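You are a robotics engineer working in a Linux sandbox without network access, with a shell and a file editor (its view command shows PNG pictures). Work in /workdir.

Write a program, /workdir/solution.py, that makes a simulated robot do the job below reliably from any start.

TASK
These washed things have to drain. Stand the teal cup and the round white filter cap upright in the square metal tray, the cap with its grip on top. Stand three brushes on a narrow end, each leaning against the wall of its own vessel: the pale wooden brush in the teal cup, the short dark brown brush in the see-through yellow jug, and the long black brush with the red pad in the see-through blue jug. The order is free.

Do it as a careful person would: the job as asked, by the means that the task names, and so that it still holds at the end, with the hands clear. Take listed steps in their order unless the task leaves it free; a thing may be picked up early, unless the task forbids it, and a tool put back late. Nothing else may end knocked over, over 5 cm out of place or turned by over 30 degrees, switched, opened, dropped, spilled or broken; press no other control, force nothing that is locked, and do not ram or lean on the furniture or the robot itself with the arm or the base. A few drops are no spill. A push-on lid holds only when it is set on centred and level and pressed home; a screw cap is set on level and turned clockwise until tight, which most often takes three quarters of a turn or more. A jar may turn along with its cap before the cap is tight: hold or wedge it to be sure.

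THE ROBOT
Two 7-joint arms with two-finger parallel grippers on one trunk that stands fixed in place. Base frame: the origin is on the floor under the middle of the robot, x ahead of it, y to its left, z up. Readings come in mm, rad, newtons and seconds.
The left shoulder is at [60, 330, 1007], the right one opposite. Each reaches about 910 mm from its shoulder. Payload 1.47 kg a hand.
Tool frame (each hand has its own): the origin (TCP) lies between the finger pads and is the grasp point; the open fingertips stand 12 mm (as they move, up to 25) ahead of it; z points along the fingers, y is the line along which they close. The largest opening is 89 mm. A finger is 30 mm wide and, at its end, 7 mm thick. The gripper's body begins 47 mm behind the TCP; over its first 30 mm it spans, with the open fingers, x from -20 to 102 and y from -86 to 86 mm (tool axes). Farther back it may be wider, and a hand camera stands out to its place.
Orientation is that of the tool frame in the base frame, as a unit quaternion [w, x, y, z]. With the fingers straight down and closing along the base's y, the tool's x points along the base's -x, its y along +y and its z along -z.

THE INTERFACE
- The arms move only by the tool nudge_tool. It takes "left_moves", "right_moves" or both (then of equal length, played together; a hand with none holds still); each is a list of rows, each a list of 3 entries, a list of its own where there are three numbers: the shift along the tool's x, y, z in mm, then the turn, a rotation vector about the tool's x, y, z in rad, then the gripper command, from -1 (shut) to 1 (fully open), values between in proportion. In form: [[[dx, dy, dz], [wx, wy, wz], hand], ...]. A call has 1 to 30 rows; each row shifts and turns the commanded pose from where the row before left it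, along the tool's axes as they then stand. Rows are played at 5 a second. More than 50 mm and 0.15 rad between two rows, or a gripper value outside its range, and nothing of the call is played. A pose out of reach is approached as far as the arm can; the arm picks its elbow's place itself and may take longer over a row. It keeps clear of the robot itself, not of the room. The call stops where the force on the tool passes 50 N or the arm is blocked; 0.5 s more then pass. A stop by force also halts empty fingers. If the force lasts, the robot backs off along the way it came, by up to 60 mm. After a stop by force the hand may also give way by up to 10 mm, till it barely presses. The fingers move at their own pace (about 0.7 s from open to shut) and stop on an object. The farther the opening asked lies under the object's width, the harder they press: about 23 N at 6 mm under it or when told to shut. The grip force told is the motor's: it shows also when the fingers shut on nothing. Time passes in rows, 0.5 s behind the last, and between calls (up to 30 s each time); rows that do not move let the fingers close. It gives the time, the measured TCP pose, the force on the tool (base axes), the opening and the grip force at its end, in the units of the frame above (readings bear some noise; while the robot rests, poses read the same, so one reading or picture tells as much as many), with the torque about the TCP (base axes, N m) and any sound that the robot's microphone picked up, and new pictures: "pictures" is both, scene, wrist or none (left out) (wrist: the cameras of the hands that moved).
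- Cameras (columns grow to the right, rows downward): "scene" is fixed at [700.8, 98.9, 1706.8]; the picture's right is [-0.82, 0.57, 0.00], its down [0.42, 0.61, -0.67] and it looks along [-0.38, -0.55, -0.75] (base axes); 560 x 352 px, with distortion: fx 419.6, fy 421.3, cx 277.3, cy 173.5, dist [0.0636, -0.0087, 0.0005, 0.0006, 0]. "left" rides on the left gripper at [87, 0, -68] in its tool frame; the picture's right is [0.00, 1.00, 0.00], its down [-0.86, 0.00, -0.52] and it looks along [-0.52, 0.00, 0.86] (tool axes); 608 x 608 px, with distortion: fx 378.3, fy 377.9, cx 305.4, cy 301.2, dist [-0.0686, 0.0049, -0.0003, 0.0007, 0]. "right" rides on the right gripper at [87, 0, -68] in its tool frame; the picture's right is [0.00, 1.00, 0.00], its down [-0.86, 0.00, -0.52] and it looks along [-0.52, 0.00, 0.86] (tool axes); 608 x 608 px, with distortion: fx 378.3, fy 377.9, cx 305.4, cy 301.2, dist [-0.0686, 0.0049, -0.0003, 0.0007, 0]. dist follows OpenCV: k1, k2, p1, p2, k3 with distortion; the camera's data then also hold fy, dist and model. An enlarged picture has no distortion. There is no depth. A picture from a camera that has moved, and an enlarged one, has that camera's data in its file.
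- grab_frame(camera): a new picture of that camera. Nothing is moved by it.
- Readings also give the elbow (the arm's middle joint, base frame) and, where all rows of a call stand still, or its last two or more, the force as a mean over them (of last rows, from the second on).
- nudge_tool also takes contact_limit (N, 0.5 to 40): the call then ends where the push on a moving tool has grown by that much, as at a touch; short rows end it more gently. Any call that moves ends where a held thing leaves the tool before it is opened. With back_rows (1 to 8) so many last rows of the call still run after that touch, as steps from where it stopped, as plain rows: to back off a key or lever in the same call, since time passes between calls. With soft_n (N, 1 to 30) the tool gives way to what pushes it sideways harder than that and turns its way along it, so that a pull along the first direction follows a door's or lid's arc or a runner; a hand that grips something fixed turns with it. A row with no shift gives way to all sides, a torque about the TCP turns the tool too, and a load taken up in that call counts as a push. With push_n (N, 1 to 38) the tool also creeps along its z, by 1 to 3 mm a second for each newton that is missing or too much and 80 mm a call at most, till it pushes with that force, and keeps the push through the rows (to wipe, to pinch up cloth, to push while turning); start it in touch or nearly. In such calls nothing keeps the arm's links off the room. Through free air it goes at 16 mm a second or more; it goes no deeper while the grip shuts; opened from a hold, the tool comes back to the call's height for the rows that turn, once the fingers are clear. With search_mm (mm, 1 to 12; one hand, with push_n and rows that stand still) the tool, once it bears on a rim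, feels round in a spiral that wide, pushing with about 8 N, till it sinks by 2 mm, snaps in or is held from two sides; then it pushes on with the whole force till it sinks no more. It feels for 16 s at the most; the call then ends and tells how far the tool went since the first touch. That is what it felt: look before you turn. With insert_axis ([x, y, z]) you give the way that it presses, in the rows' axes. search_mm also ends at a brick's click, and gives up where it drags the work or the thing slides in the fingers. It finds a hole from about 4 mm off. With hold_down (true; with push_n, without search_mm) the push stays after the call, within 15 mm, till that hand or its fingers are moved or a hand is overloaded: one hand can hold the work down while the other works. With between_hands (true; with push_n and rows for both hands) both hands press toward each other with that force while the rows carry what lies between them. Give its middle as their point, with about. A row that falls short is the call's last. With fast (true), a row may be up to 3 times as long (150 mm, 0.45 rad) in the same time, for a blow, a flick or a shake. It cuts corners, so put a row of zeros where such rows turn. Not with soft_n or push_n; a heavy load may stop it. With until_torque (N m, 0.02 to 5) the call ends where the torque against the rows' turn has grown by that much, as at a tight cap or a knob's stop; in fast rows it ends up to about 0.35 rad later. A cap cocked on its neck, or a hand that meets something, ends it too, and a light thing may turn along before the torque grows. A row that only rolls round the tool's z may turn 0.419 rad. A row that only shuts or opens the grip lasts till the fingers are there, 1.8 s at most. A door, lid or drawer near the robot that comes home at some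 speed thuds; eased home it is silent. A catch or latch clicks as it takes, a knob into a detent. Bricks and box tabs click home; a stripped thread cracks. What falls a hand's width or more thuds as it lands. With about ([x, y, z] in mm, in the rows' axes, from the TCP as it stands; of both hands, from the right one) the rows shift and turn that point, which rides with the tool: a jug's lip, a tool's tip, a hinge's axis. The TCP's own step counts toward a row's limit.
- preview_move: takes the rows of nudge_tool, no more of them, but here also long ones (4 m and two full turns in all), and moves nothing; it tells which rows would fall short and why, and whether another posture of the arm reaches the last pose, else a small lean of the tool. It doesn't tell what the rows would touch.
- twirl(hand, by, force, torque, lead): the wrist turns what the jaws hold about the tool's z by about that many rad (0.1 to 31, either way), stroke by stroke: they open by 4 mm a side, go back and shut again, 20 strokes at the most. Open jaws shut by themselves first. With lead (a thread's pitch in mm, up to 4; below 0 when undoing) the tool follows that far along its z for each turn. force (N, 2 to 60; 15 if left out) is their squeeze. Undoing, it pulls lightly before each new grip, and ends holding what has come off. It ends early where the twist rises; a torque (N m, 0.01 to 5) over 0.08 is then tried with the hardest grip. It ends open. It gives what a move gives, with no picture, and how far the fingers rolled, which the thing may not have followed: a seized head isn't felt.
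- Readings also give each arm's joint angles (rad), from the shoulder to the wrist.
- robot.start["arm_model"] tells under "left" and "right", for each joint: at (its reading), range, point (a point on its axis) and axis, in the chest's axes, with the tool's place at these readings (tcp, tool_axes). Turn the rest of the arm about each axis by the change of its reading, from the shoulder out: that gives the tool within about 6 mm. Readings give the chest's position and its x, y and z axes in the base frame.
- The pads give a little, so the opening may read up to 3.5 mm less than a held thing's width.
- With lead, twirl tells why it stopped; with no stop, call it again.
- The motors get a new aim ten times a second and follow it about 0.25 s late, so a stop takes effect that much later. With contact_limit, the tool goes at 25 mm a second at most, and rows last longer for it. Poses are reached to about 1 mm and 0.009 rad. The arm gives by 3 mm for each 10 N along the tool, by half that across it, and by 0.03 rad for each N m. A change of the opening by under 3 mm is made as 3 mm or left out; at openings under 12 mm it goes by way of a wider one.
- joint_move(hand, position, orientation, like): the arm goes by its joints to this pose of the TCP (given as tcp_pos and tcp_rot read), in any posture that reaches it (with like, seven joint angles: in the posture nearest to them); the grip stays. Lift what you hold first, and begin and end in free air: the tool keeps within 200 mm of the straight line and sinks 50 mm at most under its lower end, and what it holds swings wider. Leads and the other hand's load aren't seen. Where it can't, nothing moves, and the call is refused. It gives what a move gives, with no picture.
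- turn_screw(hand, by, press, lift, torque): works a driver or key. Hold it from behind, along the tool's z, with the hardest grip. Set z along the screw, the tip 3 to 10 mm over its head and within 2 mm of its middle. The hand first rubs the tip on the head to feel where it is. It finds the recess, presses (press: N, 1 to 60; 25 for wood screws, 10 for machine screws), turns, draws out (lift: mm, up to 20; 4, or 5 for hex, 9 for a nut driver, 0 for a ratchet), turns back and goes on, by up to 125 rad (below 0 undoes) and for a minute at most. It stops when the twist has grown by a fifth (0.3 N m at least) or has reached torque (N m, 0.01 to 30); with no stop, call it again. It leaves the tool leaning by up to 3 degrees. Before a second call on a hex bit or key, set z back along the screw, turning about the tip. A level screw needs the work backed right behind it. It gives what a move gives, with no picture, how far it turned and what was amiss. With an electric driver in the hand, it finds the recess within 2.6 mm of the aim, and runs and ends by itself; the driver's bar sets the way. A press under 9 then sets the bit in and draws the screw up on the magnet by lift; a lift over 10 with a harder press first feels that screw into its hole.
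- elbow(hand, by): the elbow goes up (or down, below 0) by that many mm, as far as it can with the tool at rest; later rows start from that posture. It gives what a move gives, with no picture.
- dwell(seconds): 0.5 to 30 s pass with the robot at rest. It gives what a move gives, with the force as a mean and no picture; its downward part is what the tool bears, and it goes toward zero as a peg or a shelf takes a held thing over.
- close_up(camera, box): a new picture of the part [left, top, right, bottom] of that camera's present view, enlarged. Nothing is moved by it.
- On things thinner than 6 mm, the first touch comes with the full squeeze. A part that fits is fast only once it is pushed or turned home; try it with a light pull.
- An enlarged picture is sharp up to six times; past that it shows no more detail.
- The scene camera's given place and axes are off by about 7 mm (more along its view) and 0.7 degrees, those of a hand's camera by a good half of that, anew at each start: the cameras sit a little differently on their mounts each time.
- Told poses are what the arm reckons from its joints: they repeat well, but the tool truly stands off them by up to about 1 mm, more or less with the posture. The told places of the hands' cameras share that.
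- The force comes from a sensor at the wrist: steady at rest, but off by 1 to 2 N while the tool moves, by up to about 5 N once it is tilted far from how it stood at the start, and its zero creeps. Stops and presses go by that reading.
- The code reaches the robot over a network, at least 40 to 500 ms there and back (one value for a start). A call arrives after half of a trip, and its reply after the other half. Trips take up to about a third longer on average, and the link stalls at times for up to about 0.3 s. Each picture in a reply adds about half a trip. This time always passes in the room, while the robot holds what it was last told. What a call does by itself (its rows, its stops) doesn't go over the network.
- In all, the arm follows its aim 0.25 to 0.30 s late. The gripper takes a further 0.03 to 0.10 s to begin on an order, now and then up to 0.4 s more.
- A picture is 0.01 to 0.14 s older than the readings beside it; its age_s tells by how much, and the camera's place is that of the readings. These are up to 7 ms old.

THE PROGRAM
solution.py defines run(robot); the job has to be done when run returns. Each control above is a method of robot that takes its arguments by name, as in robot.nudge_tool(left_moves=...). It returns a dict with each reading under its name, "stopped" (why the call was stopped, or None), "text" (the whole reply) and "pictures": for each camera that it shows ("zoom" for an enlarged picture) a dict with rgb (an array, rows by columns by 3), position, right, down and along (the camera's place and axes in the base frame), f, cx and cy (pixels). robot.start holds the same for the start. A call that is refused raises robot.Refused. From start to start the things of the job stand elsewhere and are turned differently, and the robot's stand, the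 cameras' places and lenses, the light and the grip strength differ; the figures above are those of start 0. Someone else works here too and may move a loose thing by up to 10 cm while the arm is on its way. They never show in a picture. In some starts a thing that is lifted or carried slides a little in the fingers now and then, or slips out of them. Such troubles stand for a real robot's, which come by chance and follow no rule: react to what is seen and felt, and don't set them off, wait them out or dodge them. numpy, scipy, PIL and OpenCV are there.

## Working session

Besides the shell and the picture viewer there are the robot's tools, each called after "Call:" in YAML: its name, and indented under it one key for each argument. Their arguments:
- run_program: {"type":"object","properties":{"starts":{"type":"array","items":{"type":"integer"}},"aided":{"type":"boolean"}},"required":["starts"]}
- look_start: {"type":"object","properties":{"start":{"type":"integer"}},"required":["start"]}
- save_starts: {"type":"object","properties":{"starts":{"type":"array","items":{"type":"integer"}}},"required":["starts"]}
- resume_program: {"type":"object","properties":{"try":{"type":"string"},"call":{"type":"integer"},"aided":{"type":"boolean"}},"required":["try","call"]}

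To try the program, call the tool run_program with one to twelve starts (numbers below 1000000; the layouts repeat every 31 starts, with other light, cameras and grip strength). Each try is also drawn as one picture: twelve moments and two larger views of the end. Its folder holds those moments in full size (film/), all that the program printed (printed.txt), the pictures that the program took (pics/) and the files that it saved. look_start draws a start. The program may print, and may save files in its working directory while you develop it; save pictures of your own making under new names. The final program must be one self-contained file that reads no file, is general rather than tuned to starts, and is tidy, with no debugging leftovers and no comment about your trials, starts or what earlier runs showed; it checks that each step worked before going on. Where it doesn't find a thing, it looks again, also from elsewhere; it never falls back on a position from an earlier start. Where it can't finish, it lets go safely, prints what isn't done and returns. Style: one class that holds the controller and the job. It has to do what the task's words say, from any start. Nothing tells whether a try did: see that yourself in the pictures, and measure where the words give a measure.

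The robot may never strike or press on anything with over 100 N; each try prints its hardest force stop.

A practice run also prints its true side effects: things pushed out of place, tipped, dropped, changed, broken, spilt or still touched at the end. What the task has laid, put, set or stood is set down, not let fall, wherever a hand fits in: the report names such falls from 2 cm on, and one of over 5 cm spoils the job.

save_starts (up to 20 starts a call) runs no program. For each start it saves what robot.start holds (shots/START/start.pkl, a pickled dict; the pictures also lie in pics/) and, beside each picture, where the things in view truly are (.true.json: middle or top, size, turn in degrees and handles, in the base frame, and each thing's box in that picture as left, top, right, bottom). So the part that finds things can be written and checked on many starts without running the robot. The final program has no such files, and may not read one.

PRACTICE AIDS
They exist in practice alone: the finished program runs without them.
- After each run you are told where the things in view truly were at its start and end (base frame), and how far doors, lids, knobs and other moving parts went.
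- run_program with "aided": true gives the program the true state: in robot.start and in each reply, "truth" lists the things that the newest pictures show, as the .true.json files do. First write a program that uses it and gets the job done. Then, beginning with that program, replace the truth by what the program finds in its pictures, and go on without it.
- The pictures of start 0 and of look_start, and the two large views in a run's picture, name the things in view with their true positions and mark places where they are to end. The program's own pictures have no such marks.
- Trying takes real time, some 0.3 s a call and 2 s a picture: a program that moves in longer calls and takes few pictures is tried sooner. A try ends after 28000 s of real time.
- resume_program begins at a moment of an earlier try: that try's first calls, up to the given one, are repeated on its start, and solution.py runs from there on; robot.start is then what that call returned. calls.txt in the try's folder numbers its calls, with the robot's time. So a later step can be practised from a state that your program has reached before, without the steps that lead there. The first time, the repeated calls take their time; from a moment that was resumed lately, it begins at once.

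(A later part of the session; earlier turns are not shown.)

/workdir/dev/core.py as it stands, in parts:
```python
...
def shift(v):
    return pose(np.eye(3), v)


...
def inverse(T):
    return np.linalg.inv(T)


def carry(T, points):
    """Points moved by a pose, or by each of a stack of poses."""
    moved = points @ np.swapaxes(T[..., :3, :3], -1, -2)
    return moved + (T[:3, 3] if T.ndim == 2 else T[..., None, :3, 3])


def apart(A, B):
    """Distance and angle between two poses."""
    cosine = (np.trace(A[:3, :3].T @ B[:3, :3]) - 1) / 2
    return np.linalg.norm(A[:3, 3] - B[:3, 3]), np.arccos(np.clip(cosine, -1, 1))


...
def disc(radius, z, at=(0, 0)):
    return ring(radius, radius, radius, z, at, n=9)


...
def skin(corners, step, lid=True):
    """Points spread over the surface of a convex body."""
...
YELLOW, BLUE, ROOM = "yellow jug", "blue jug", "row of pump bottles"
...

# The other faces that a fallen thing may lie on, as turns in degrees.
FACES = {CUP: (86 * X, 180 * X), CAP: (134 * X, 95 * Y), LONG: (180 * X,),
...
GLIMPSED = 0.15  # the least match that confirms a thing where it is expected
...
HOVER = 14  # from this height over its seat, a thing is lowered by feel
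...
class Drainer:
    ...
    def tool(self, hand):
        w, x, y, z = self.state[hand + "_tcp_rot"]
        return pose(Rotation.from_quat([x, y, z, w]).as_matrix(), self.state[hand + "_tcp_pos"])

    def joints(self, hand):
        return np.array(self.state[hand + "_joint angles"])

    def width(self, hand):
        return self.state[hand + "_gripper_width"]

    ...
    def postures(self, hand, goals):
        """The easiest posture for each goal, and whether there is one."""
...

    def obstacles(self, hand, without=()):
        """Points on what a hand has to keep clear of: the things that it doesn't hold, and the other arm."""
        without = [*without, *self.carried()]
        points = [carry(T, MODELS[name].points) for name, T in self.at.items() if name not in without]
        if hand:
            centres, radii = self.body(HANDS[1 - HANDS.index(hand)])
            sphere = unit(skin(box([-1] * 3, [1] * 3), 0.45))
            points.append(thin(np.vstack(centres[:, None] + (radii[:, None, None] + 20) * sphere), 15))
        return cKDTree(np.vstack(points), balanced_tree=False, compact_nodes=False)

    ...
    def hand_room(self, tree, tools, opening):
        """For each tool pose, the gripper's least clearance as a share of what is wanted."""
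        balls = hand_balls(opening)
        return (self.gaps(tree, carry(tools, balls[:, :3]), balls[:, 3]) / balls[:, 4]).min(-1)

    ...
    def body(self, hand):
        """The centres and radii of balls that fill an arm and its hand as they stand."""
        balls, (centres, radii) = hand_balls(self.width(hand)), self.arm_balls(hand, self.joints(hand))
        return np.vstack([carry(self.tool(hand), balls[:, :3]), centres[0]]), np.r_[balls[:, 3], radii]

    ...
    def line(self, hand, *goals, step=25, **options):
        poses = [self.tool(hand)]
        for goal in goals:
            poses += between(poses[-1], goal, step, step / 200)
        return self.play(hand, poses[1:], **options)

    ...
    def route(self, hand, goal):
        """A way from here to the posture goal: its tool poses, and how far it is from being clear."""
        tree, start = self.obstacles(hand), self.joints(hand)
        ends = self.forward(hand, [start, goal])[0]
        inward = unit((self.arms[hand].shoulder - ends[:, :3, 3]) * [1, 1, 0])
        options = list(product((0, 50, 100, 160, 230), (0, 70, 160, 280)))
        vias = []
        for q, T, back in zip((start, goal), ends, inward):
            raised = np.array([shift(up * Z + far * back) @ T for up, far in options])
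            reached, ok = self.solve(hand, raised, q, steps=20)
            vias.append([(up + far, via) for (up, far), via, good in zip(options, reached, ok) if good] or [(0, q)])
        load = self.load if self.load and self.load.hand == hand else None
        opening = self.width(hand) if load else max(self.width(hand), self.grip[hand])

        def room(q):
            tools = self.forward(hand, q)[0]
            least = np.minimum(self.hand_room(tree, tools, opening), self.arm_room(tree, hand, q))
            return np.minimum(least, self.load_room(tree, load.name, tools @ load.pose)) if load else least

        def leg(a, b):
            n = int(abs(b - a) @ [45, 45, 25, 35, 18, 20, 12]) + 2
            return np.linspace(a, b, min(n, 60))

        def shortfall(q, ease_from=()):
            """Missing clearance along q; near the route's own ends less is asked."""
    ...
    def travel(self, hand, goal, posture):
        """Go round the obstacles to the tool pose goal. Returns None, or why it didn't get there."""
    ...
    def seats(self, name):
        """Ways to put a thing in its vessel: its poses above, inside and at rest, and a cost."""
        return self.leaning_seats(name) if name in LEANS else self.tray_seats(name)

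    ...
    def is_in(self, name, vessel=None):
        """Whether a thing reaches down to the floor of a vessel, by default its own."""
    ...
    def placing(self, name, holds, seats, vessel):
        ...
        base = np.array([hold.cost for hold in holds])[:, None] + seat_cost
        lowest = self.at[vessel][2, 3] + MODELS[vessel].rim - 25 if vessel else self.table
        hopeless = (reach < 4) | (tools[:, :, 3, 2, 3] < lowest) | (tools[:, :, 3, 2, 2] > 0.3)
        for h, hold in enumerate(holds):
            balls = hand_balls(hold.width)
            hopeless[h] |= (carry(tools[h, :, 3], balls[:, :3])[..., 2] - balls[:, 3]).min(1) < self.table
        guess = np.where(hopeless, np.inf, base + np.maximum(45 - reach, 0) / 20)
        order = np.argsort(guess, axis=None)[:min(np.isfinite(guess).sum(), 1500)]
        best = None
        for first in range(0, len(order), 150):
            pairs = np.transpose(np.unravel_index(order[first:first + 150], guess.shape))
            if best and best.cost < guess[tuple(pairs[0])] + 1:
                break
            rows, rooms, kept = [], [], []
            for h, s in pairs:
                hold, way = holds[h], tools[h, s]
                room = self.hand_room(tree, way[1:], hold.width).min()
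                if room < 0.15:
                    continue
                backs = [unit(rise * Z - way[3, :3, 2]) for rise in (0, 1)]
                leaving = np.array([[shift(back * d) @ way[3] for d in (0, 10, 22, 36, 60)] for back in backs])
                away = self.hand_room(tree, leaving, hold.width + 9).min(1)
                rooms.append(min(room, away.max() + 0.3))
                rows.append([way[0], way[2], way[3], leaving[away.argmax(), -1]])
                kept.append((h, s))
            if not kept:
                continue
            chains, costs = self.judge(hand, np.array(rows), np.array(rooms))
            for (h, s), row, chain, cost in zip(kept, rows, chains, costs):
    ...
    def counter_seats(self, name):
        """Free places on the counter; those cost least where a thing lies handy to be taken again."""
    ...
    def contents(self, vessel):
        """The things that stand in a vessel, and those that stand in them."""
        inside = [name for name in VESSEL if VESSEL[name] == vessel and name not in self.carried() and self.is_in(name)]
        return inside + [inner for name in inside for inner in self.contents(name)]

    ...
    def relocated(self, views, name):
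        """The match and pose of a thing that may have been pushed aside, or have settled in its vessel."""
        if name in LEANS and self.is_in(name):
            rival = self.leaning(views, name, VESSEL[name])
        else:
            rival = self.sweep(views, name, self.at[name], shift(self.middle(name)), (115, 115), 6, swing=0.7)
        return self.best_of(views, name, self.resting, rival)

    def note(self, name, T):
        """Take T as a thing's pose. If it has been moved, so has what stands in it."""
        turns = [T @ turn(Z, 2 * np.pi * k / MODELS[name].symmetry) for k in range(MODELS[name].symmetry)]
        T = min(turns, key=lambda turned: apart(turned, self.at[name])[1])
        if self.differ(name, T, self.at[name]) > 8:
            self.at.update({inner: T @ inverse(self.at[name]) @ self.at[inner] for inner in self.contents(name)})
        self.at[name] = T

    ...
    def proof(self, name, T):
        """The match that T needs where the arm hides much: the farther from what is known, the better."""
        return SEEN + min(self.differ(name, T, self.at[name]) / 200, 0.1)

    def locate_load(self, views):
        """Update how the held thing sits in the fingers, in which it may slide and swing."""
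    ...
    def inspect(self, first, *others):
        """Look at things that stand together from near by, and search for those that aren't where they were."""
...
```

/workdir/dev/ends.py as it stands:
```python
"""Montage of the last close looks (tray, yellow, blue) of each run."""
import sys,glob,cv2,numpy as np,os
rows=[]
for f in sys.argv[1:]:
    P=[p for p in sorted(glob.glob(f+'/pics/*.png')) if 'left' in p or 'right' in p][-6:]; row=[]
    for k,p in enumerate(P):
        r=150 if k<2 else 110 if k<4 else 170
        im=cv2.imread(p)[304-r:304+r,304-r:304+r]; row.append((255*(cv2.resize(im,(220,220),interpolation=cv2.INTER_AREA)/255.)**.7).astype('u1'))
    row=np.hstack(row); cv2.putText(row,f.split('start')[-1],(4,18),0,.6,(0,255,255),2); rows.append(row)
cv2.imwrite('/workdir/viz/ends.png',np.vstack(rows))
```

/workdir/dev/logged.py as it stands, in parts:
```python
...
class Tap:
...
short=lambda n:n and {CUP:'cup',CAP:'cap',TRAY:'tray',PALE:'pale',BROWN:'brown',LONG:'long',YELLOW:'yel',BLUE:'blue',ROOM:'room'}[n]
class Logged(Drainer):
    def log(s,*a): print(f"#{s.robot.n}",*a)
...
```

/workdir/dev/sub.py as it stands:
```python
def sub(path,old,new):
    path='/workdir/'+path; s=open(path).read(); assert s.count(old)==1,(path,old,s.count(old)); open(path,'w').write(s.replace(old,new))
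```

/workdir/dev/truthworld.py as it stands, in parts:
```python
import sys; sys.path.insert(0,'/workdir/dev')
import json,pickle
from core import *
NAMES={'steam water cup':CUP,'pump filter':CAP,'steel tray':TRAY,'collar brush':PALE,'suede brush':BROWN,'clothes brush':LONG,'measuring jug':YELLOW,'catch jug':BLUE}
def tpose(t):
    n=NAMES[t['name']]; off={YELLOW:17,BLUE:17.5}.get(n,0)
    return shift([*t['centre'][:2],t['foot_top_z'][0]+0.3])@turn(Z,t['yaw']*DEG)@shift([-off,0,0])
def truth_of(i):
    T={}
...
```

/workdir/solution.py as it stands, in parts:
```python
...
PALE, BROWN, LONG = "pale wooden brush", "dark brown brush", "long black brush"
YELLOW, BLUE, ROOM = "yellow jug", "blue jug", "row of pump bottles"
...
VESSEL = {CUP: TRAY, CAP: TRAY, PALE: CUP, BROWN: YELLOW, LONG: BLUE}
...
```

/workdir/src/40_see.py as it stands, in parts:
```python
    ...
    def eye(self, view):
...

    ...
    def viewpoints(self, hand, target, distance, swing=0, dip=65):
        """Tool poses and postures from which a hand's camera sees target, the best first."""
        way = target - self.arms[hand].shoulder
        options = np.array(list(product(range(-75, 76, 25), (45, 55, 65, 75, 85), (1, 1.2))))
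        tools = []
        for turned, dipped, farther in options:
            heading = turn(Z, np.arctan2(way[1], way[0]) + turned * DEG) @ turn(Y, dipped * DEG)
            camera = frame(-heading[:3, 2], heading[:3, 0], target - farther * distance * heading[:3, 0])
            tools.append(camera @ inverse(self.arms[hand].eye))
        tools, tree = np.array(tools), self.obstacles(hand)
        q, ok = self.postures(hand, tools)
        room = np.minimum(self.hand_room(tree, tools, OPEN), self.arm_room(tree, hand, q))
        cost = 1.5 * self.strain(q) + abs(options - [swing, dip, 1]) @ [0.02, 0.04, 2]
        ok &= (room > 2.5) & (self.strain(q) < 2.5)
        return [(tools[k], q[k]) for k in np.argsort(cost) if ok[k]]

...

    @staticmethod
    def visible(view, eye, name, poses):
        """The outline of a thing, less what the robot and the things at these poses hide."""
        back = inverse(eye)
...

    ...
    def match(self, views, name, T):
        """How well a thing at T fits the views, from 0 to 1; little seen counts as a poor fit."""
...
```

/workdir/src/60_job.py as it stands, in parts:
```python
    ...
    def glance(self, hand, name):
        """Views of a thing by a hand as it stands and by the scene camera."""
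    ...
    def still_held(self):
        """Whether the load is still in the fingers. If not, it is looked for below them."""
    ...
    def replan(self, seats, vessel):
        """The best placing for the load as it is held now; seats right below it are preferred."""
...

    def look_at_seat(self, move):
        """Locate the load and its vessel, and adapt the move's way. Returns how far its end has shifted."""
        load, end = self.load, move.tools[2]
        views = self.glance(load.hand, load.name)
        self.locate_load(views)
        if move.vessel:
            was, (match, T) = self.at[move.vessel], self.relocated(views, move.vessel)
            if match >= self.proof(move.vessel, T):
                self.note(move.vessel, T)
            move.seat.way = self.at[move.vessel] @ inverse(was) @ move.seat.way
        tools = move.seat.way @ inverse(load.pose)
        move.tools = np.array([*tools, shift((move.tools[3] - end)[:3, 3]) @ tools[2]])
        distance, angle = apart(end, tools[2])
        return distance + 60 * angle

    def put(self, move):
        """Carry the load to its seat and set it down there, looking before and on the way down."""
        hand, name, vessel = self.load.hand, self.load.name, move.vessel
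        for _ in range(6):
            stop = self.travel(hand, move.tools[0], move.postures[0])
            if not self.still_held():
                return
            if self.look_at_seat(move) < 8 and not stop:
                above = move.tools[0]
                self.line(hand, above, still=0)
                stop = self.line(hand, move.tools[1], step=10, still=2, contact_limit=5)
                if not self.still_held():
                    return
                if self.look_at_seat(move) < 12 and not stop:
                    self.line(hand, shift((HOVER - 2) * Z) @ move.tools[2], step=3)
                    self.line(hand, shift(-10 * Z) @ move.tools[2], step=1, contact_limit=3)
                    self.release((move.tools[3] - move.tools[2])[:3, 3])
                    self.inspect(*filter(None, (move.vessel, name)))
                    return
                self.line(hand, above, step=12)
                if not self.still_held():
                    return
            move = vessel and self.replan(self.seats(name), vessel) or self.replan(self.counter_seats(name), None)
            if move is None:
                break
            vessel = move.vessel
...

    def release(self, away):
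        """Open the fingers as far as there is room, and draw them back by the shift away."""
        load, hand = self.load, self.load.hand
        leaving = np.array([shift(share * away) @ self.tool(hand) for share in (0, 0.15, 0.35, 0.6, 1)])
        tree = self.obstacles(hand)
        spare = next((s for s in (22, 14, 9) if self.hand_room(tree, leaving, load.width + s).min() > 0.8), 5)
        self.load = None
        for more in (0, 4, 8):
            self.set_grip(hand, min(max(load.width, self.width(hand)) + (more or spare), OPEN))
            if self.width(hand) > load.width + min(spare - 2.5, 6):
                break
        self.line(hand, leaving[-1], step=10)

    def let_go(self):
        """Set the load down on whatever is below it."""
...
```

```bash
cd /workdir && PYTHONPATH=dev python - <<'E'
from sub import sub
sub('src/40_see.py','''    @staticmethod
    def differ(name, A, B):
''','''    def in_view(self, views, vessel, T):
        """Whether the views show enough of a vessel's outline at T to tell it from other things."""
        return sum(len(self.visible(view, self.eye(view), vessel, {**self.at, vessel: T})[0]) for view in views) > 130

    @staticmethod
    def differ(name, A, B):
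''')
s=open('src/60_job.py').read()
a=s.index('    def look_at_seat'); b=s.index('    def release')
s=s[:a]+'''    def look_at_seat(self, move):
        """Locate the load and its vessel, and adapt the move's way.

        Returns how far the way's end has shifted: infinitely far if the vessel is gone.
        """
        load, vessel, end = self.load, move.vessel, move.tools[2]
        views = self.glance(load.hand, load.name)
        self.locate_load(views)
        if vessel:
            was, (match, T) = self.at[vessel], self.relocated(views, vessel)
            if self.in_view(views, vessel, T) and match >= self.proof(vessel, T):
                self.note(vessel, T)
            elif self.in_view(views, vessel, was) and self.match(views, vessel, was) < GLIMPSED:
                return np.inf
            move.seat.way = self.at[vessel] @ inverse(was) @ move.seat.way
        tools = move.seat.way @ inverse(load.pose)
        move.tools = np.array([*tools, shift((move.tools[3] - end)[:3, 3]) @ tools[2]])
        distance, angle = apart(end, tools[2])
        return distance + 60 * angle

    def put(self, move):
        """Set the load down at its seat, looking before and on the way down; failing that, take it back."""
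        hand, name = self.load.hand, self.load.name
        origin = self.tool(hand), self.joints(hand)
        for _ in range(6):
            stop = self.travel(hand, move.tools[0], move.postures[0])
            if not self.still_held():
                return
            change = self.look_at_seat(move)
            if change < 8 and not stop:
                above = move.tools[0]
                self.line(hand, above, still=0)
                stop = self.line(hand, move.tools[1], step=10, still=2, contact_limit=5)
                if not self.still_held():
                    return
                change = self.look_at_seat(move)
                if change < 12 and not stop:
                    self.line(hand, shift((HOVER - 2) * Z) @ move.tools[2], step=3)
                    self.line(hand, shift(-10 * Z) @ move.tools[2], step=1, contact_limit=3)
                    self.release((move.tools[3] - move.tools[2])[:3, 3])
                    self.inspect(*filter(None, (move.vessel, name)))
                    return
                self.line(hand, above, step=12)
                if not self.still_held():
                    return
            if np.isinf(change):
                break
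            move = move.vessel and self.replan(self.seats(name), move.vessel)
            move = move or self.replan(self.counter_seats(name), None)
            if move is None:
                break
        self.travel(hand, *origin)
        if self.still_held():
            self.let_go()

'''+s[b:]
open('src/60_job.py','w').write(s)
E
bash dev/build.sh; awk 'length>120' dev/core.py; cat dev/scramble.py dev/wrapper.py; cat dev/trace.py | head -30
```

```text
"""Development only: lay things on other faces or on edges, forget them, then do the job."""
from logged import *
class Scramble(Logged):
    def upset(s,n,turns,up,rim=None):
        seats=[]
        if rim is None:
            base=[x for x in s.counter_seats(n) if x.way[2][2,2]>.99]; base=sorted(base,key=lambda x:x.cost+s.rng.random()*2)[:150]
            for b,R in product(base,turns):
                T=b.way[2]; rest=shift(up*Z)@s.laid(n,T@R,carry(T,MODELS[n].middle)); seats.append(Record(way=np.array([shift(u*Z)@rest for u in (50,14,0)]),cost=2*s.rng.random()))
        else:
            for k,x,a in product(range(4),(-40,0,40),range(0,360,45)):
                rest=s.at[TRAY]@turn(Z,k*np.pi/2)@shift([x,99+rim,52])@turn(Z,a*DEG); seats.append(Record(way=np.array([shift(u*Z)@rest for u in (50,14,0)]),cost=2*s.rng.random()))
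        for _ in range(3):
            m=s.cheapest(s.placing(n,s.takings(n,h),seats,None) for h in HANDS); s.log('UPSET',short(n),s.desc(m))
            if not m: return
            if s.take(n,m.hold):
                h=m.hold.hand; s.travel(h,m.tools[0],m.postures[0])
                if not s.still_held(): return
                s.line(h,m.tools[1]); s.line(h,shift(-10*Z)@m.tools[2],step=1,contact_limit=3); s.release((m.tools[3]-m.tools[2])[:3,3]); s.set_grip(h,OPEN); p=s.middle(n); s.park(h); del s.at[n]; s.recover(n,p*[1,1,0]+(s.table+20)*Z); return
            s.park_both()
    def survey(s):
        super().survey(); s.rng=np.random.default_rng(int(abs(s.state['clock'])*10)); k=int(os.getcwd().split('start')[-1])%4
        side=[turn(X,a*DEG) for a in (55,-55)]; back=[turn(Y,a*DEG) for a in (120,-120)]
        if k==0: s.upset(PALE,side,18); s.upset(BROWN,back,5)
        if k==1: s.upset(BROWN,side,18); s.upset(PALE,back,5)
        if k==2: s.upset(CAP,None,0,-8); s.upset(LONG,[turn(Y,-120*DEG)],5)
        if k==3: s.upset(CUP,None,0,14); s.upset(CAP,[turn(a,d*DEG) for a in (X,Y) for d in (85,-85)],18)
        s.log('SCRAMBLED')
import os
import sys; sys.path.insert(0,'/workdir/dev')
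import os; os.environ['OMP_NUM_THREADS']='1'; os.environ['OPENBLAS_NUM_THREADS']='1'
import logged,scramble
def run(robot):
    sys.stdout=open('log.txt','w',buffering=1); logged.run(logged.Tap(robot),scramble.Scramble)
from cases import *
R=Run(sys.argv[1]); a,b=map(int,sys.argv[2:4]); names=[n for n in MODELS if short(n) in sys.argv[4:]]
for n in range(a,b+1):
    m,k,o=R.calls[n]
    if m in('grab_frame','close_up') or not o: continue
    h='left' if 'left_moves' in k or k.get('hand')=='left' else 'right'
    print(n,f"rows{len(k.get(h+'_moves',[]))} cl{k.get('contact_limit')}",o[h+'_tcp_pos'],'w',o[h+'_gripper_width'],'F',o[h+'_ft_force'],*[f"{short(NAMES[t['name']])}{np.array(t['centre']).astype(int)} y{t['yaw']:.0f} t{t['tilt']:.0f}" for x in names for t in o.get('truth',[]) if NAMES.get(t['name'])==x],'STOP' if o['stopped'] else '')
```

```bash
cd /workdir && python dev/ends.py runs/024_start*
```

```text
(no output)
```

View /workdir/viz/ends.png

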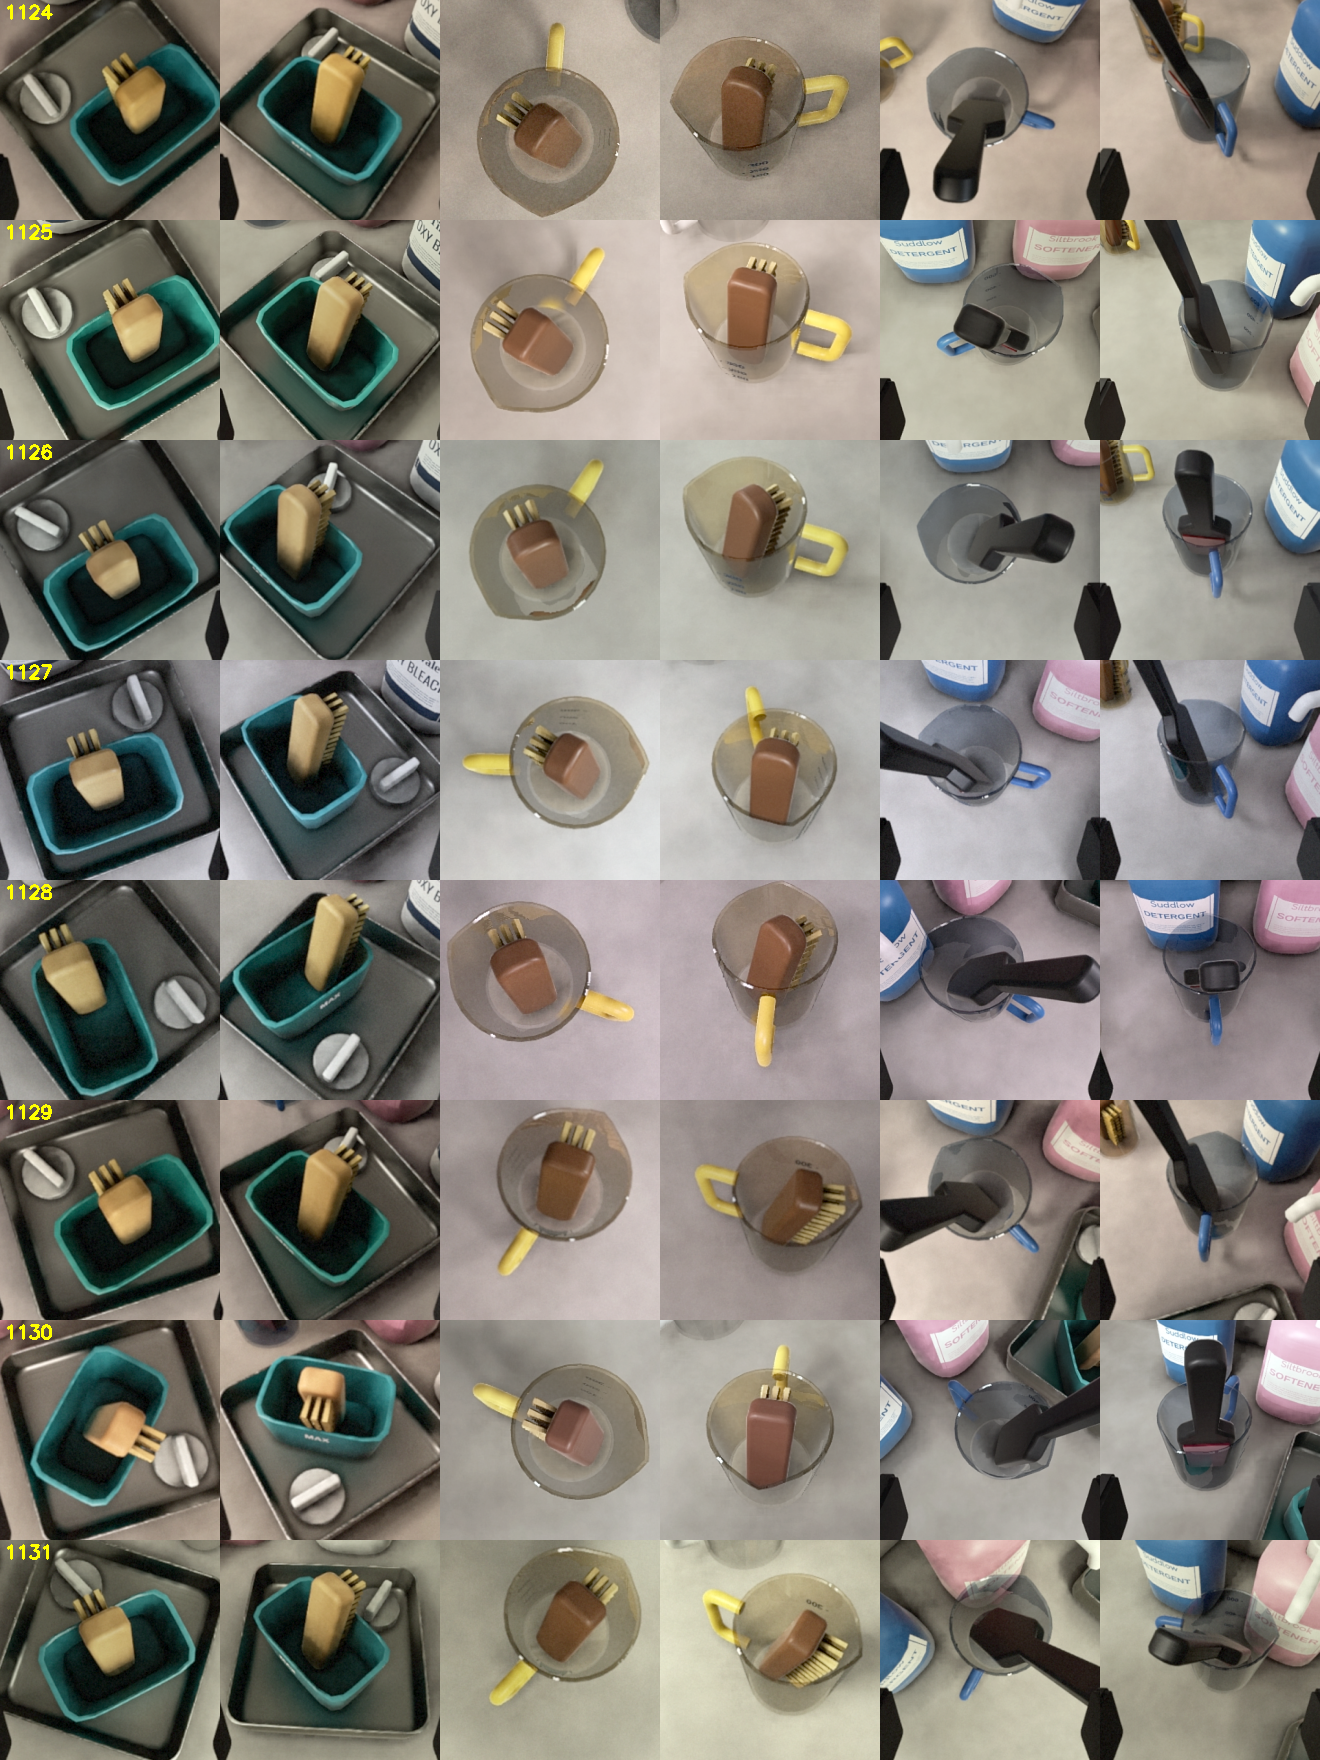

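```bash
cd /workdir && cat > dev/wrapper_gone.py <<'E'
import sys; sys.path.insert(0,'/workdir/dev')
import os; os.environ['OMP_NUM_THREADS']='1'; os.environ['OPENBLAS_NUM_THREADS']='1'
import logged
from logged import *
class Gone(Logged):
    faked=False
    def next_move(s,names):
        k=int(os.getcwd().split('start')[-1])
        n={1117:LONG,1118:BROWN,1119:LONG}.get(k)
        if n and not s.faked and names==[m for m in (BROWN,LONG) if m in names] and names[0]==n:
            s.faked=True; v=VESSEL[n]; d={1117:[-60,-20,0],1118:[-130,-200,0],1119:[-110,-30,0]}[k]
            s.at[v]=shift(s.at[ROOM][:3,:3]@d)@s.at[v]; s.log('FAKED',short(v))
        return super().next_move(names)
def run(robot):
    sys.stdout=open('log.txt','w',buffering=1); logged.run(logged.Tap(robot),Gone)
E
cp dev/wrapper_gone.py solution.py; cd dev; python trace.py 025_start1130 192 203 long blue
```

```text
193 rows1 clNone [833.7, 19.9, 1219.7] w 44.1 F [0.2, 0.0, -0.8] long[ 838   21 1159] y15 t78 blue[822  10 956] y3 t0 
194 rows15 cl5 [825.2, 16.1, 1098.7] w 44.1 F [0.3, 0.0, -0.8] long[ 829   17 1038] y15 t78 blue[822  10 956] y3 t0 
197 rows3 clNone [828.0, 17.4, 1096.7] w 44.1 F [0.3, 0.0, -0.9] long[ 831   18 1036] y16 t77 blue[822  10 956] y3 t0 
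198 rows23 cl3 [828.0, 18.0, 1086.1] w 44.1 F [0.1, -0.2, 0.6] long[ 832   18 1025] y18 t78 blue[824  10 957] y3 t1 STOP
199 rows2 clNone [828.0, 18.0, 1086.0] w 67.3 F [0.3, 0.1, -0.1] long[ 804    9 1026] y-162 t91 blue[822  10 956] y3 t0 
200 rows8 clNone [772.0, -0.1, 1099.7] w 67.3 F [0.3, 0.1, -0.2] long[ 806   10 1025] y-162 t90 blue[822  10 956] y3 t0 
201 rows20 clNone [330.3, -329.4, 1229.4] w 67.3 F [0.4, 0.2, -0.1] long[ 807   10 1025] y-123 t90 blue[822  10 956] y3 t0 
202 rows0 clNone [330.1, -330.6, 1229.7] w 67.3 F [0.3, 0.3, 0.0] long[ 807   10 1025] y-123 t90 blue[822  10 956] y3 t0 
```

Call:
run_program:
  starts: [1131,1117,1118,1119]
  aided: true

```text
start 1131: the program ran to its end; ended at 499 s after 217 calls; force stops 0; side effects: catch jug was pushed out of place; picture: runs/026_start1131/film.png
truly, at the start (base frame, mm): clothes brush middle [409.0, 412.0, 914.0], turned 141.0 degrees; catch jug middle [530.0, 636.0, 961.0], turned 149.0 degrees; suede brush middle [368.0, 595.0, 924.0], turned 8.0 degrees; measuring jug middle [290.0, 782.0, 953.0], turned 176.0 degrees; steam water cup middle [488.0, 489.0, 936.0], turned 51.0 degrees; steel tray middle [730.0, 421.0, 926.0], turned 145.0 degrees; pump filter middle [601.0, 239.0, 922.0], turned 30.0 degrees; collar brush middle [562.0, 326.0, 924.0], turned 51.0 degrees
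truly, at the end (base frame, mm): clothes brush middle [502.0, 612.0, 1020.0], turned -72.0 degrees; catch jug middle [475.0, 632.0, 961.0], turned -154.0 degrees; suede brush middle [315.0, 779.0, 956.0], turned 178.0 degrees; measuring jug middle [290.0, 782.0, 953.0], turned 176.0 degrees; steam water cup middle [714.0, 419.0, 940.0], turned -80.0 degrees; steel tray middle [730.0, 421.0, 926.0], turned 145.0 degrees; pump filter middle [808.0, 437.0, 926.0], turned 26.0 degrees; collar brush middle [730.0, 423.0, 970.0], turned -170.0 degrees; label printer middle [569.0, -457.0, 953.0], turned -129.0 degrees
truly, parts that move: label printer tape lid turns from 0 (shut) to 100 (open) degrees: -0 at the start, -0 to -0 on the way, -0 at the end; label printer word dial turns from 0 (shut) to 180 (open) degrees: 0 at the start, 0 to 0 on the way, 0 at the end; label printer switch turns from -7 (shut) to 7 (open) degrees: -7 at the start, -7 to -7 on the way, -7 at the end; dial turns from 0 (shut) to 355 (open) degrees: 0 at the start, 0 to 0 on the way, 0 at the end; detergent pump slides from 0 (shut) to 18 (open) mm: -0 at the start, -0 to -0 on the way, -0 at the end; softener pump slides from 0 (shut) to 18 (open) mm: -0 at the start, -0 to -0 on the way, -0 at the end; water distiller head turns from 0 (shut) to 100 (open) degrees: -0 at the start, -0 to -0 on the way, -0 at the end; water distiller switch turns from -7 (shut) to 7 (open) degrees: -7 at the start, -7 to -7 on the way, -7 at the end

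start 1117: the program ran to its end; ended at 455 s after 220 calls; force stops 0; side effects: none; picture: runs/026_start1117/film.png
truly, at the start (base frame, mm): clothes brush middle [524.0, -113.0, 901.0], turned 87.0 degrees; catch jug middle [798.0, -104.0, 948.0], turned -105.0 degrees; suede brush middle [603.0, 23.0, 912.0], turned -100.0 degrees; measuring jug middle [727.0, 83.0, 941.0], turned 30.0 degrees; steam water cup middle [633.0, -132.0, 924.0], turned -3.0 degrees; steel tray middle [743.0, -319.0, 913.0], turned -3.0 degrees; pump filter middle [531.0, -355.0, 910.0], turned 74.0 degrees; collar brush middle [544.0, -287.0, 912.0], turned -3.0 degrees; detergent pump middle [915.0, -28.0, 1112.0], slid to -0.0 (shut 0.0, open 18.0)
truly, at the end (base frame, mm): clothes brush middle [776.0, -104.0, 1015.0], turned -146.0 degrees; catch jug middle [798.0, -104.0, 948.0], turned -105.0 degrees; suede brush middle [717.0, 77.0, 943.0], turned 13.0 degrees; measuring jug middle [727.0, 83.0, 941.0], turned 30.0 degrees; steam water cup middle [718.0, -331.0, 928.0], turned -93.0 degrees; steel tray middle [743.0, -319.0, 913.0], turned -3.0 degrees; pump filter middle [801.0, -267.0, 914.0], turned 176.0 degrees; collar brush middle [735.0, -332.0, 957.0], turned 177.0 degrees
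truly, parts that move: detergent pump slides from 0 (shut) to 18 (open) mm: -0 at the start, -0 to -0 on the way, -0 at the end; softener pump slides from 0 (shut) to 18 (open) mm: -0 at the start, -0 to -0 on the way, -0 at the end; water distiller switch turns from -7 (shut) to 7 (open) degrees: -7 at the start, -7 to -7 on the way, -7 at the end; water distiller head turns from 0 (shut) to 100 (open) degrees: -0 at the start, -0 to -0 on the way, -0 at the end; dial turns from 0 (shut) to 355 (open) degrees: 0 at the start, 0 to 0 on the way, 0 at the end; oxy bleach pump slides from 0 (shut) to 18 (open) mm: -0 at the start, -0 to -0 on the way, -0 at the end; top rag chest drawer slides from 0 (shut) to 475 (open) mm: 0 at the start, 0 to 0 on the way, 0 at the end; second rag chest drawer slides from 0 (shut) to 475 (open) mm: 0 at the start, 0 to 0 on the way, 0 at the end

start 1118: the program ran to its end; ended at 1007 s after 404 calls; force stops 0; side effects: none; picture: runs/026_start1118/film.png
truly, at the start (base frame, mm): clothes brush middle [544.0, -106.0, 917.0], turned 87.0 degrees; catch jug middle [844.0, -122.0, 964.0], turned -89.0 degrees; suede brush middle [701.0, 38.0, 928.0], turned -131.0 degrees; measuring jug middle [773.0, 180.0, 957.0], turned -11.0 degrees; steam water cup middle [653.0, -124.0, 940.0], turned -3.0 degrees; steel tray middle [765.0, -309.0, 929.0], turned -3.0 degrees; pump filter middle [532.0, -348.0, 926.0], turned 107.0 degrees; collar brush middle [566.0, -280.0, 928.0], turned -3.0 degrees
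truly, at the end (base frame, mm): clothes brush middle [874.0, -95.0, 1033.0], turned 16.0 degrees; catch jug middle [846.0, -120.0, 964.0], turned -92.0 degrees; suede brush middle [554.0, -161.0, 928.0], turned -161.0 degrees; measuring jug middle [773.0, 180.0, 957.0], turned -11.0 degrees; steam water cup middle [739.0, -319.0, 944.0], turned -78.0 degrees; steel tray middle [765.0, -309.0, 929.0], turned -3.0 degrees; pump filter middle [825.0, -258.0, 930.0], turned 177.0 degrees; collar brush middle [756.0, -316.0, 973.0], turned -168.0 degrees
truly, parts that move: detergent pump slides from 0 (shut) to 18 (open) mm: -0 at the start, -0 to -0 on the way, -0 at the end; softener pump slides from 0 (shut) to 18 (open) mm: -0 at the start, -0 to -0 on the way, -0 at the end; water distiller switch turns from -7 (shut) to 7 (open) degrees: -7 at the start, -7 to -7 on the way, -7 at the end; water distiller head turns from 0 (shut) to 100 (open) degrees: -0 at the start, -0 to -0 on the way, -0 at the end; dial turns from 0 (shut) to 355 (open) degrees: 0 at the start, 0 to 0 on the way, 0 at the end; oxy bleach pump slides from 0 (shut) to 18 (open) mm: -0 at the start, -0 to -0 on the way, -0 at the end; top rag chest drawer slides from 0 (shut) to 475 (open) mm: 0 at the start, 0 to 0 on the way, 0 at the end; second rag chest drawer slides from 0 (shut) to 475 (open) mm: 0 at the start, 0 to 0 on the way, 0 at the end

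start 1119: the program ran to its end; ended at 473 s after 225 calls; force stops 0; side effects: none; picture: runs/026_start1119/film.png
truly, at the start (base frame, mm): clothes brush middle [568.0, -131.0, 906.0], turned 86.0 degrees; catch jug middle [849.0, -63.0, 953.0], turned -92.0 degrees; suede brush middle [696.0, -11.0, 917.0], turned -4.0 degrees; measuring jug middle [741.0, 130.0, 946.0], turned -164.0 degrees; steam water cup middle [677.0, -150.0, 929.0], turned -4.0 degrees; steel tray middle [774.0, -403.0, 918.0], turned -88.0 degrees; pump filter middle [557.0, -350.0, 915.0], turned 12.0 degrees; collar brush middle [634.0, -268.0, 917.0], turned 89.0 degrees
truly, at the end (base frame, mm): clothes brush middle [823.0, -25.0, 1021.0], turned 146.0 degrees; catch jug middle [849.0, -61.0, 953.0], turned -92.0 degrees; suede brush middle [769.0, 132.0, 948.0], turned 166.0 degrees; measuring jug middle [745.0, 131.0, 946.0], turned -169.0 degrees; steam water cup middle [744.0, -389.0, 933.0], turned -89.0 degrees; steel tray middle [774.0, -403.0, 918.0], turned -88.0 degrees; pump filter middle [828.0, -346.0, 919.0], turned 1.0 degrees; collar brush middle [761.0, -388.0, 962.0], turned 1.0 degrees
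truly, parts that move: detergent pump slides from 0 (shut) to 18 (open) mm: -0 at the start, -0 to -0 on the way, -0 at the end; softener pump slides from 0 (shut) to 18 (open) mm: -0 at the start, -0 to -0 on the way, -0 at the end; water distiller switch turns from -7 (shut) to 7 (open) degrees: -7 at the start, -7 to -7 on the way, -7 at the end; water distiller head turns from 0 (shut) to 100 (open) degrees: -0 at the start, -0 to -0 on the way, -0 at the end; dial turns from 0 (shut) to 355 (open) degrees: 0 at the start, 0 to 0 on the way, 0 at the end; oxy bleach pump slides from 0 (shut) to 18 (open) mm: -0 at the start, -0 to -0 on the way, -0 at the end
```

```bash
cd /workdir && cp dev/final_v2.py solution.py; sed -n '/PLAN long/,$p' runs/026_start1131/log.txt | cut -c1-190; cd dev; python trace.py 026_start1131 157 185 long blue; cd ..; echo; sed -n '/FAKED/,$p' runs/026_start1118/log.txt | head -24| cut -c1-130; echo;  sed -n '/FAKED/,$p' runs/026_start1119/log.txt | head -24| cut -c1-130
```

```text
#150 PLAN long left ->blue cost 1.5 tilt 103 of long
#153    see long ls m0.65 mv1.1 e(1,-1,0)
#157    see long ls m0.57 mv0.7 e(1,-0,0)
#158    grip 0 -> 45.1 27.8N
#159   take True
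#162    see long ls m0.78 mv0.9 e(1,-1,-0) tilt 103/103
#162    load long prior m0.77 e(1,-1,-0) tilt 103/103 
#162    see blue ls m0.00 rival0.00@132 mv0.0 e(-0,3,1)
#162    seat shift 1.3 w45.1
#166    see long ls m0.68 rival0.53@21 mv1.2 e(1,0,-0) tilt 103/103
#166    load long prior m0.66 e(1,-0,1) tilt 103/103 
#166    see blue ls m0.42 mv4.7 e(1,-1,1)
#166    seat shift 0.0 w45.1
#169    grip 67 -> 67.2 0.0N touch=True dz1.5
#170  inspect blue long
#177    see blue sll m0.30 mv18.4 e(54,3,1)
#177  RECOVER blue
#186    see blue slll m0.36 mv77.1 e(-3,12,1)
#186    fallen blue 0.50 e(-0,1,1)
#186  RECOVER long
#195    fallen long 0.54 e(0,1,-0) tilt 117/117
#195   put long done
#198 PLAN None NONE of
#198  inspect tray cup cap pale
#205    see tray sll m0.80 mv0.1 e(1,-1,0)
#205    see cup sll m0.67 mv0.2 e(0,0,1)
#205    see cap sll m0.43 mv0.3 e(1,-1,1)
#205    see pale sll m0.58 mv1.3 e(-0,-1,4) tilt 76/76
#205  inspect yel brown
#211    see yel sll m0.55 mv1.1 e(-2,2,1)
#211    see brown sll m0.54 mv0.5 e(-0,2,1) tilt 76/74
#211  inspect blue long
#217    see blue sll m0.52 mv0.7 e(-1,1,1)
#217    see long sll m0.49 mv5.8 e(1,-0,-1) tilt 116/117
#217 PLAN None NONE of
#217 END pale est L14b F3 G1 true L14b F1 G-0
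#217 END brown est L14b F1 G1 true L16b F1 G-1
#217 END long est L27k F-1 G-4 true L27k F2 G1
end clock 499.2 cpu 122
158 rows2 clNone [367.0, 446.4, 930.4] w 45.1 F [0.0, -0.5, 0.3] long[409 412 914] y141 t0 blue[530 636 961] y149 t0 
159 rows5 clNone [367.2, 446.3, 976.6] w 45.1 F [0.1, 0.1, -0.6] long[410 412 960] y141 t0 blue[530 636 961] y149 t0 
160 rows25 clNone [546.2, 563.1, 1212.4] w 45.1 F [0.4, -0.1, -1.1] long[ 546  592 1161] y-89 t103 blue[530 636 961] y149 t0 
163 rows1 clNone [546.3, 562.8, 1215.1] w 45.1 F [-0.1, 0.0, -0.7] long[ 546  591 1164] y-90 t103 blue[530 636 961] y149 t0 
164 rows15 cl5 [545.2, 573.7, 1092.9] w 45.1 F [0.0, 0.5, -1.0] long[ 545  603 1042] y-89 t103 blue[530 636 961] y149 t0 
167 rows3 clNone [546.0, 569.4, 1090.9] w 45.1 F [-0.2, 0.1, -1.1] long[ 545  598 1040] y-87 t103 blue[530 636 961] y149 t0 
168 rows23 cl3 [546.1, 569.0, 1079.6] w 45.1 F [0.4, 0.3, 0.0] long[ 545  597 1029] y-87 t103 blue[530 636 961] y149 t0 STOP
169 rows2 clNone [546.1, 569.0, 1079.6] w 67.2 F [0.1, 0.4, -0.4] long[ 539  596 1019] y-103 t118 blue[530 636 961] y149 t0 
170 rows8 clNone [544.7, 511.3, 1065.6] w 67.2 F [0.0, 0.5, -0.1] long[ 539  596 1019] y-103 t118 blue[530 636 961] y149 t0 
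171 rows22 clNone [328.5, 330.3, 1233.9] w 67.2 F [0.1, -0.1, -0.1] long[ 519  600 1020] y-141 t117 blue[529 632 961] y135 t0 
173 rows11 clNone [474.0, 628.9, 1154.5] w 88.9 F [0.3, 0.0, -0.4] long[ 519  600 1020] y-141 t117 blue[529 632 961] y135 t0 
175 rows15 clNone [516.6, 512.2, 1141.5] w 88.9 F [0.1, -0.2, 0.0] long[ 502  612 1020] y-72 t117 blue[475 632 961] y-154 t0 
177 rows17 clNone [330.6, 328.4, 1234.1] w 88.9 F [-0.1, -0.6, -0.1] long[ 502  612 1020] y-72 t117 blue[475 632 961] y-154 t0 
179 rows10 clNone [478.7, 603.9, 1212.0] w 88.9 F [0.5, -0.3, -0.5] long[ 502  612 1020] y-72 t117 blue[475 632 961] y-154 t0 
181 rows11 clNone [514.2, 486.9, 1196.4] w 88.9 F [0.1, 0.0, 0.3] long[ 502  612 1020] y-72 t117 blue[475 632 961] y-154 t0 
183 rows28 clNone [382.7, 681.6, 1196.1] w 88.9 F [0.2, -0.2, 0.0] long[ 502  612 1020] y-72 t117 blue[475 632 961] y-154 t0 
185 rows13 clNone [330.3, 329.7, 1236.2] w 88.9 F [0.3, 0.2, 0.3] long[ 502  612 1020] y-72 t117 blue[475 632 961] y-154 t0 

#148 FAKED yel
#148 PLAN long right ->blue cost 3.8 tilt 92 of brown long
#151    see long rs m0.51 mv0.5 e(-0,-1,1)
#155    see long rs m0.48 mv0.5 e(-0,-1,1)
#156    grip 0 -> 45.2 28.1N
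#157   take True
#160    see long rs m0.51 mv1.1 e(0,-0,-1) tilt 76/77
#160    load long prior m0.49 e(-0,-1,-0) tilt 77/77 
#160    see blue rs m0.56 mv0.6 e(-0,-2,1)
#160    seat shift 1.5 w45.2
#164    see long rs m0.46 mv0.5 e(0,0,-1) tilt 77/77
#164    load long prior m0.45 e(0,0,-1) tilt 77/77 
#164    see blue rs m0.57 mv0.8 e(0,-1,1)
#164    seat shift 0.8 w45.2
#167    grip 67 -> 67.1 0.0N touch=True dz0.8
#168  inspect blue long
#176    see blue srr m0.47 mv5.4 e(-1,-0,1)
#176    see long srr m0.43 rival0.47@61 mv4.7 e(-2,-2,-1) tilt 76/77
#176   put long done
#179    see yel sss m0.03 rival0.17@146 mv2.0 e(-141,-193,1)
#179 PLAN brown right ->None cost 8.3 tilt 15 of brown
#182    see brown rs m0.60 mv1.0 e(0,-0,1)
#186    see brown rs m0.51 mv0.8 e(0,-1,1)
#187    grip 0 -> 35.9 27.6N

#170 FAKED blue
#170 PLAN long left ->blue cost 0.9 tilt 62 of long
#173    see long ls m0.46 mv0.6 e(0,1,1)
#177    see long ls m0.43 mv0.1 e(0,1,1)
#178    grip 0 -> 45.1 25.4N
#179   take True
#182    see long ls m0.48 mv0.7 e(-1,1,-0) tilt 77/77
#182    load long prior m0.47 e(-1,1,0) tilt 77/77 
#182    see blue ls m0.52 mv114.9 e(1,1,2)
#182    seat shift 115.1 w45.1
#182   replan left ->blue cost 2.3 tilt 88
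#185    see long ls m0.41 mv1.1 e(-1,0,1) tilt 103/103
#185    load long prior m0.36 e(-1,1,1) tilt 103/103 
#185    see blue ls m0.42 rival0.43@40 mv4.4 e(1,-2,2)
#185    seat shift 3.5 w45.1
#189    see long ls m0.37 mv1.2 e(-1,1,0) tilt 103/103
#189    load long prior m0.34 e(-1,1,1) tilt 103/103 
#189    see blue ls m0.51 mv5.2 e(0,1,2)
#189    seat shift 4.7 w45.1
#192    grip 67 -> 67.2 0.1N touch=True dz1.0
#193  inspect blue long
#201    see blue srr m0.51 mv1.0 e(0,-1,2)
#201    see long srr m0.56 rival0.44@61 mv3.3 e(1,-0,0) tilt 104/104
#201   put long done
```

```bash
cd /workdir && PYTHONPATH=dev python - <<'E'
from sub import sub
sub('src/10_shapes.py','''# The other faces that a fallen''','''# The room over the blue jug that the long brush may take up, however it settles.
SWAY = skin(np.vstack([disc(52, 115), disc(95, 215), disc(85, 240), disc(60, 250)]), 7)

# The other faces that a fallen''')
sub('src/30_arm.py','''    def obstacles(self, hand, without=()):
''','''    def obstacles(self, hand, without=(), sway=False):
''')
sub('src/30_arm.py','''        if hand:
            centres, radii = self.body(''','''        if sway and LONG not in without and self.is_in(LONG):
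            points.append(carry(self.at[BLUE], SWAY))
        if hand:
            centres, radii = self.body(''')
sub('src/30_arm.py','''        tree, start = self.obstacles(hand), self.joints(hand)
''','''        tree, start = self.obstacles(hand, sway=True), self.joints(hand)
''')
sub('src/30_arm.py','''        opening = self.width(hand) if load else max(self.width(hand), self.grip[hand])

''','''        opening = self.width(hand) if load else max(self.width(hand), self.grip[hand])
        if self.hand_room(tree, ends, opening).min() < 1:
            tree = self.obstacles(hand)

''')
sub('src/40_see.py','''np.array(tools), self.obstacles(hand)''','''np.array(tools), self.obstacles(hand, sway=True)''')
sub('src/50_plan.py','''        best = None
        for first''','''        best, retreat = None, (0, 10, 22, 36, 60) + (85, 110) * (name == LONG)
        for first''')
sub('src/50_plan.py','''for d in (0, 10, 22, 36, 60)] for back''','''for d in retreat] for back''')
sub('src/60_job.py','''        if self.still_held():
            self.let_go()
''','''        if self.still_held():
            self.let_go()
        self.inspect(VESSEL[name], *self.contents(VESSEL[name]))
''')
E
bash dev/build.sh; awk 'length>120' dev/core.py; cat dev/offplan.py
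```

```text
from dbg import *
def kind(d,n,m):
    if n!=PALE or not m.vessel: return ""
    T=inverse(d.at[CUP])@m.seat.way[2]; return "["+"XY"[int(abs(T[1,0])>.1)]+("b" if T[2,2]>.1 else "k" if T[2,2]<-.1 else "s")+"]"
for i in map(int,sys.argv[1:]):
    d=mk(i); out=[]; t0=time.time()
    for k in range(8):
        todo=[n for n,v in VESSEL.items() if not d.is_done(n) and (v!=CUP or d.is_done(CUP))]
        n,m=d.next_move(todo)
        if not m: break
        out.append(f'{n[:4]}{"" if m.vessel else "*"} {m.hold.hand[0]}{m.cost:.1f}{kind(d,n,m)}'); d.at[n]=getattr(m.seat,'settled',m.seat.way[2])
    print(i,f'{time.time()-t0:.0f}s',*out,'LEFT' if todo else '',*todo,flush=True)
```

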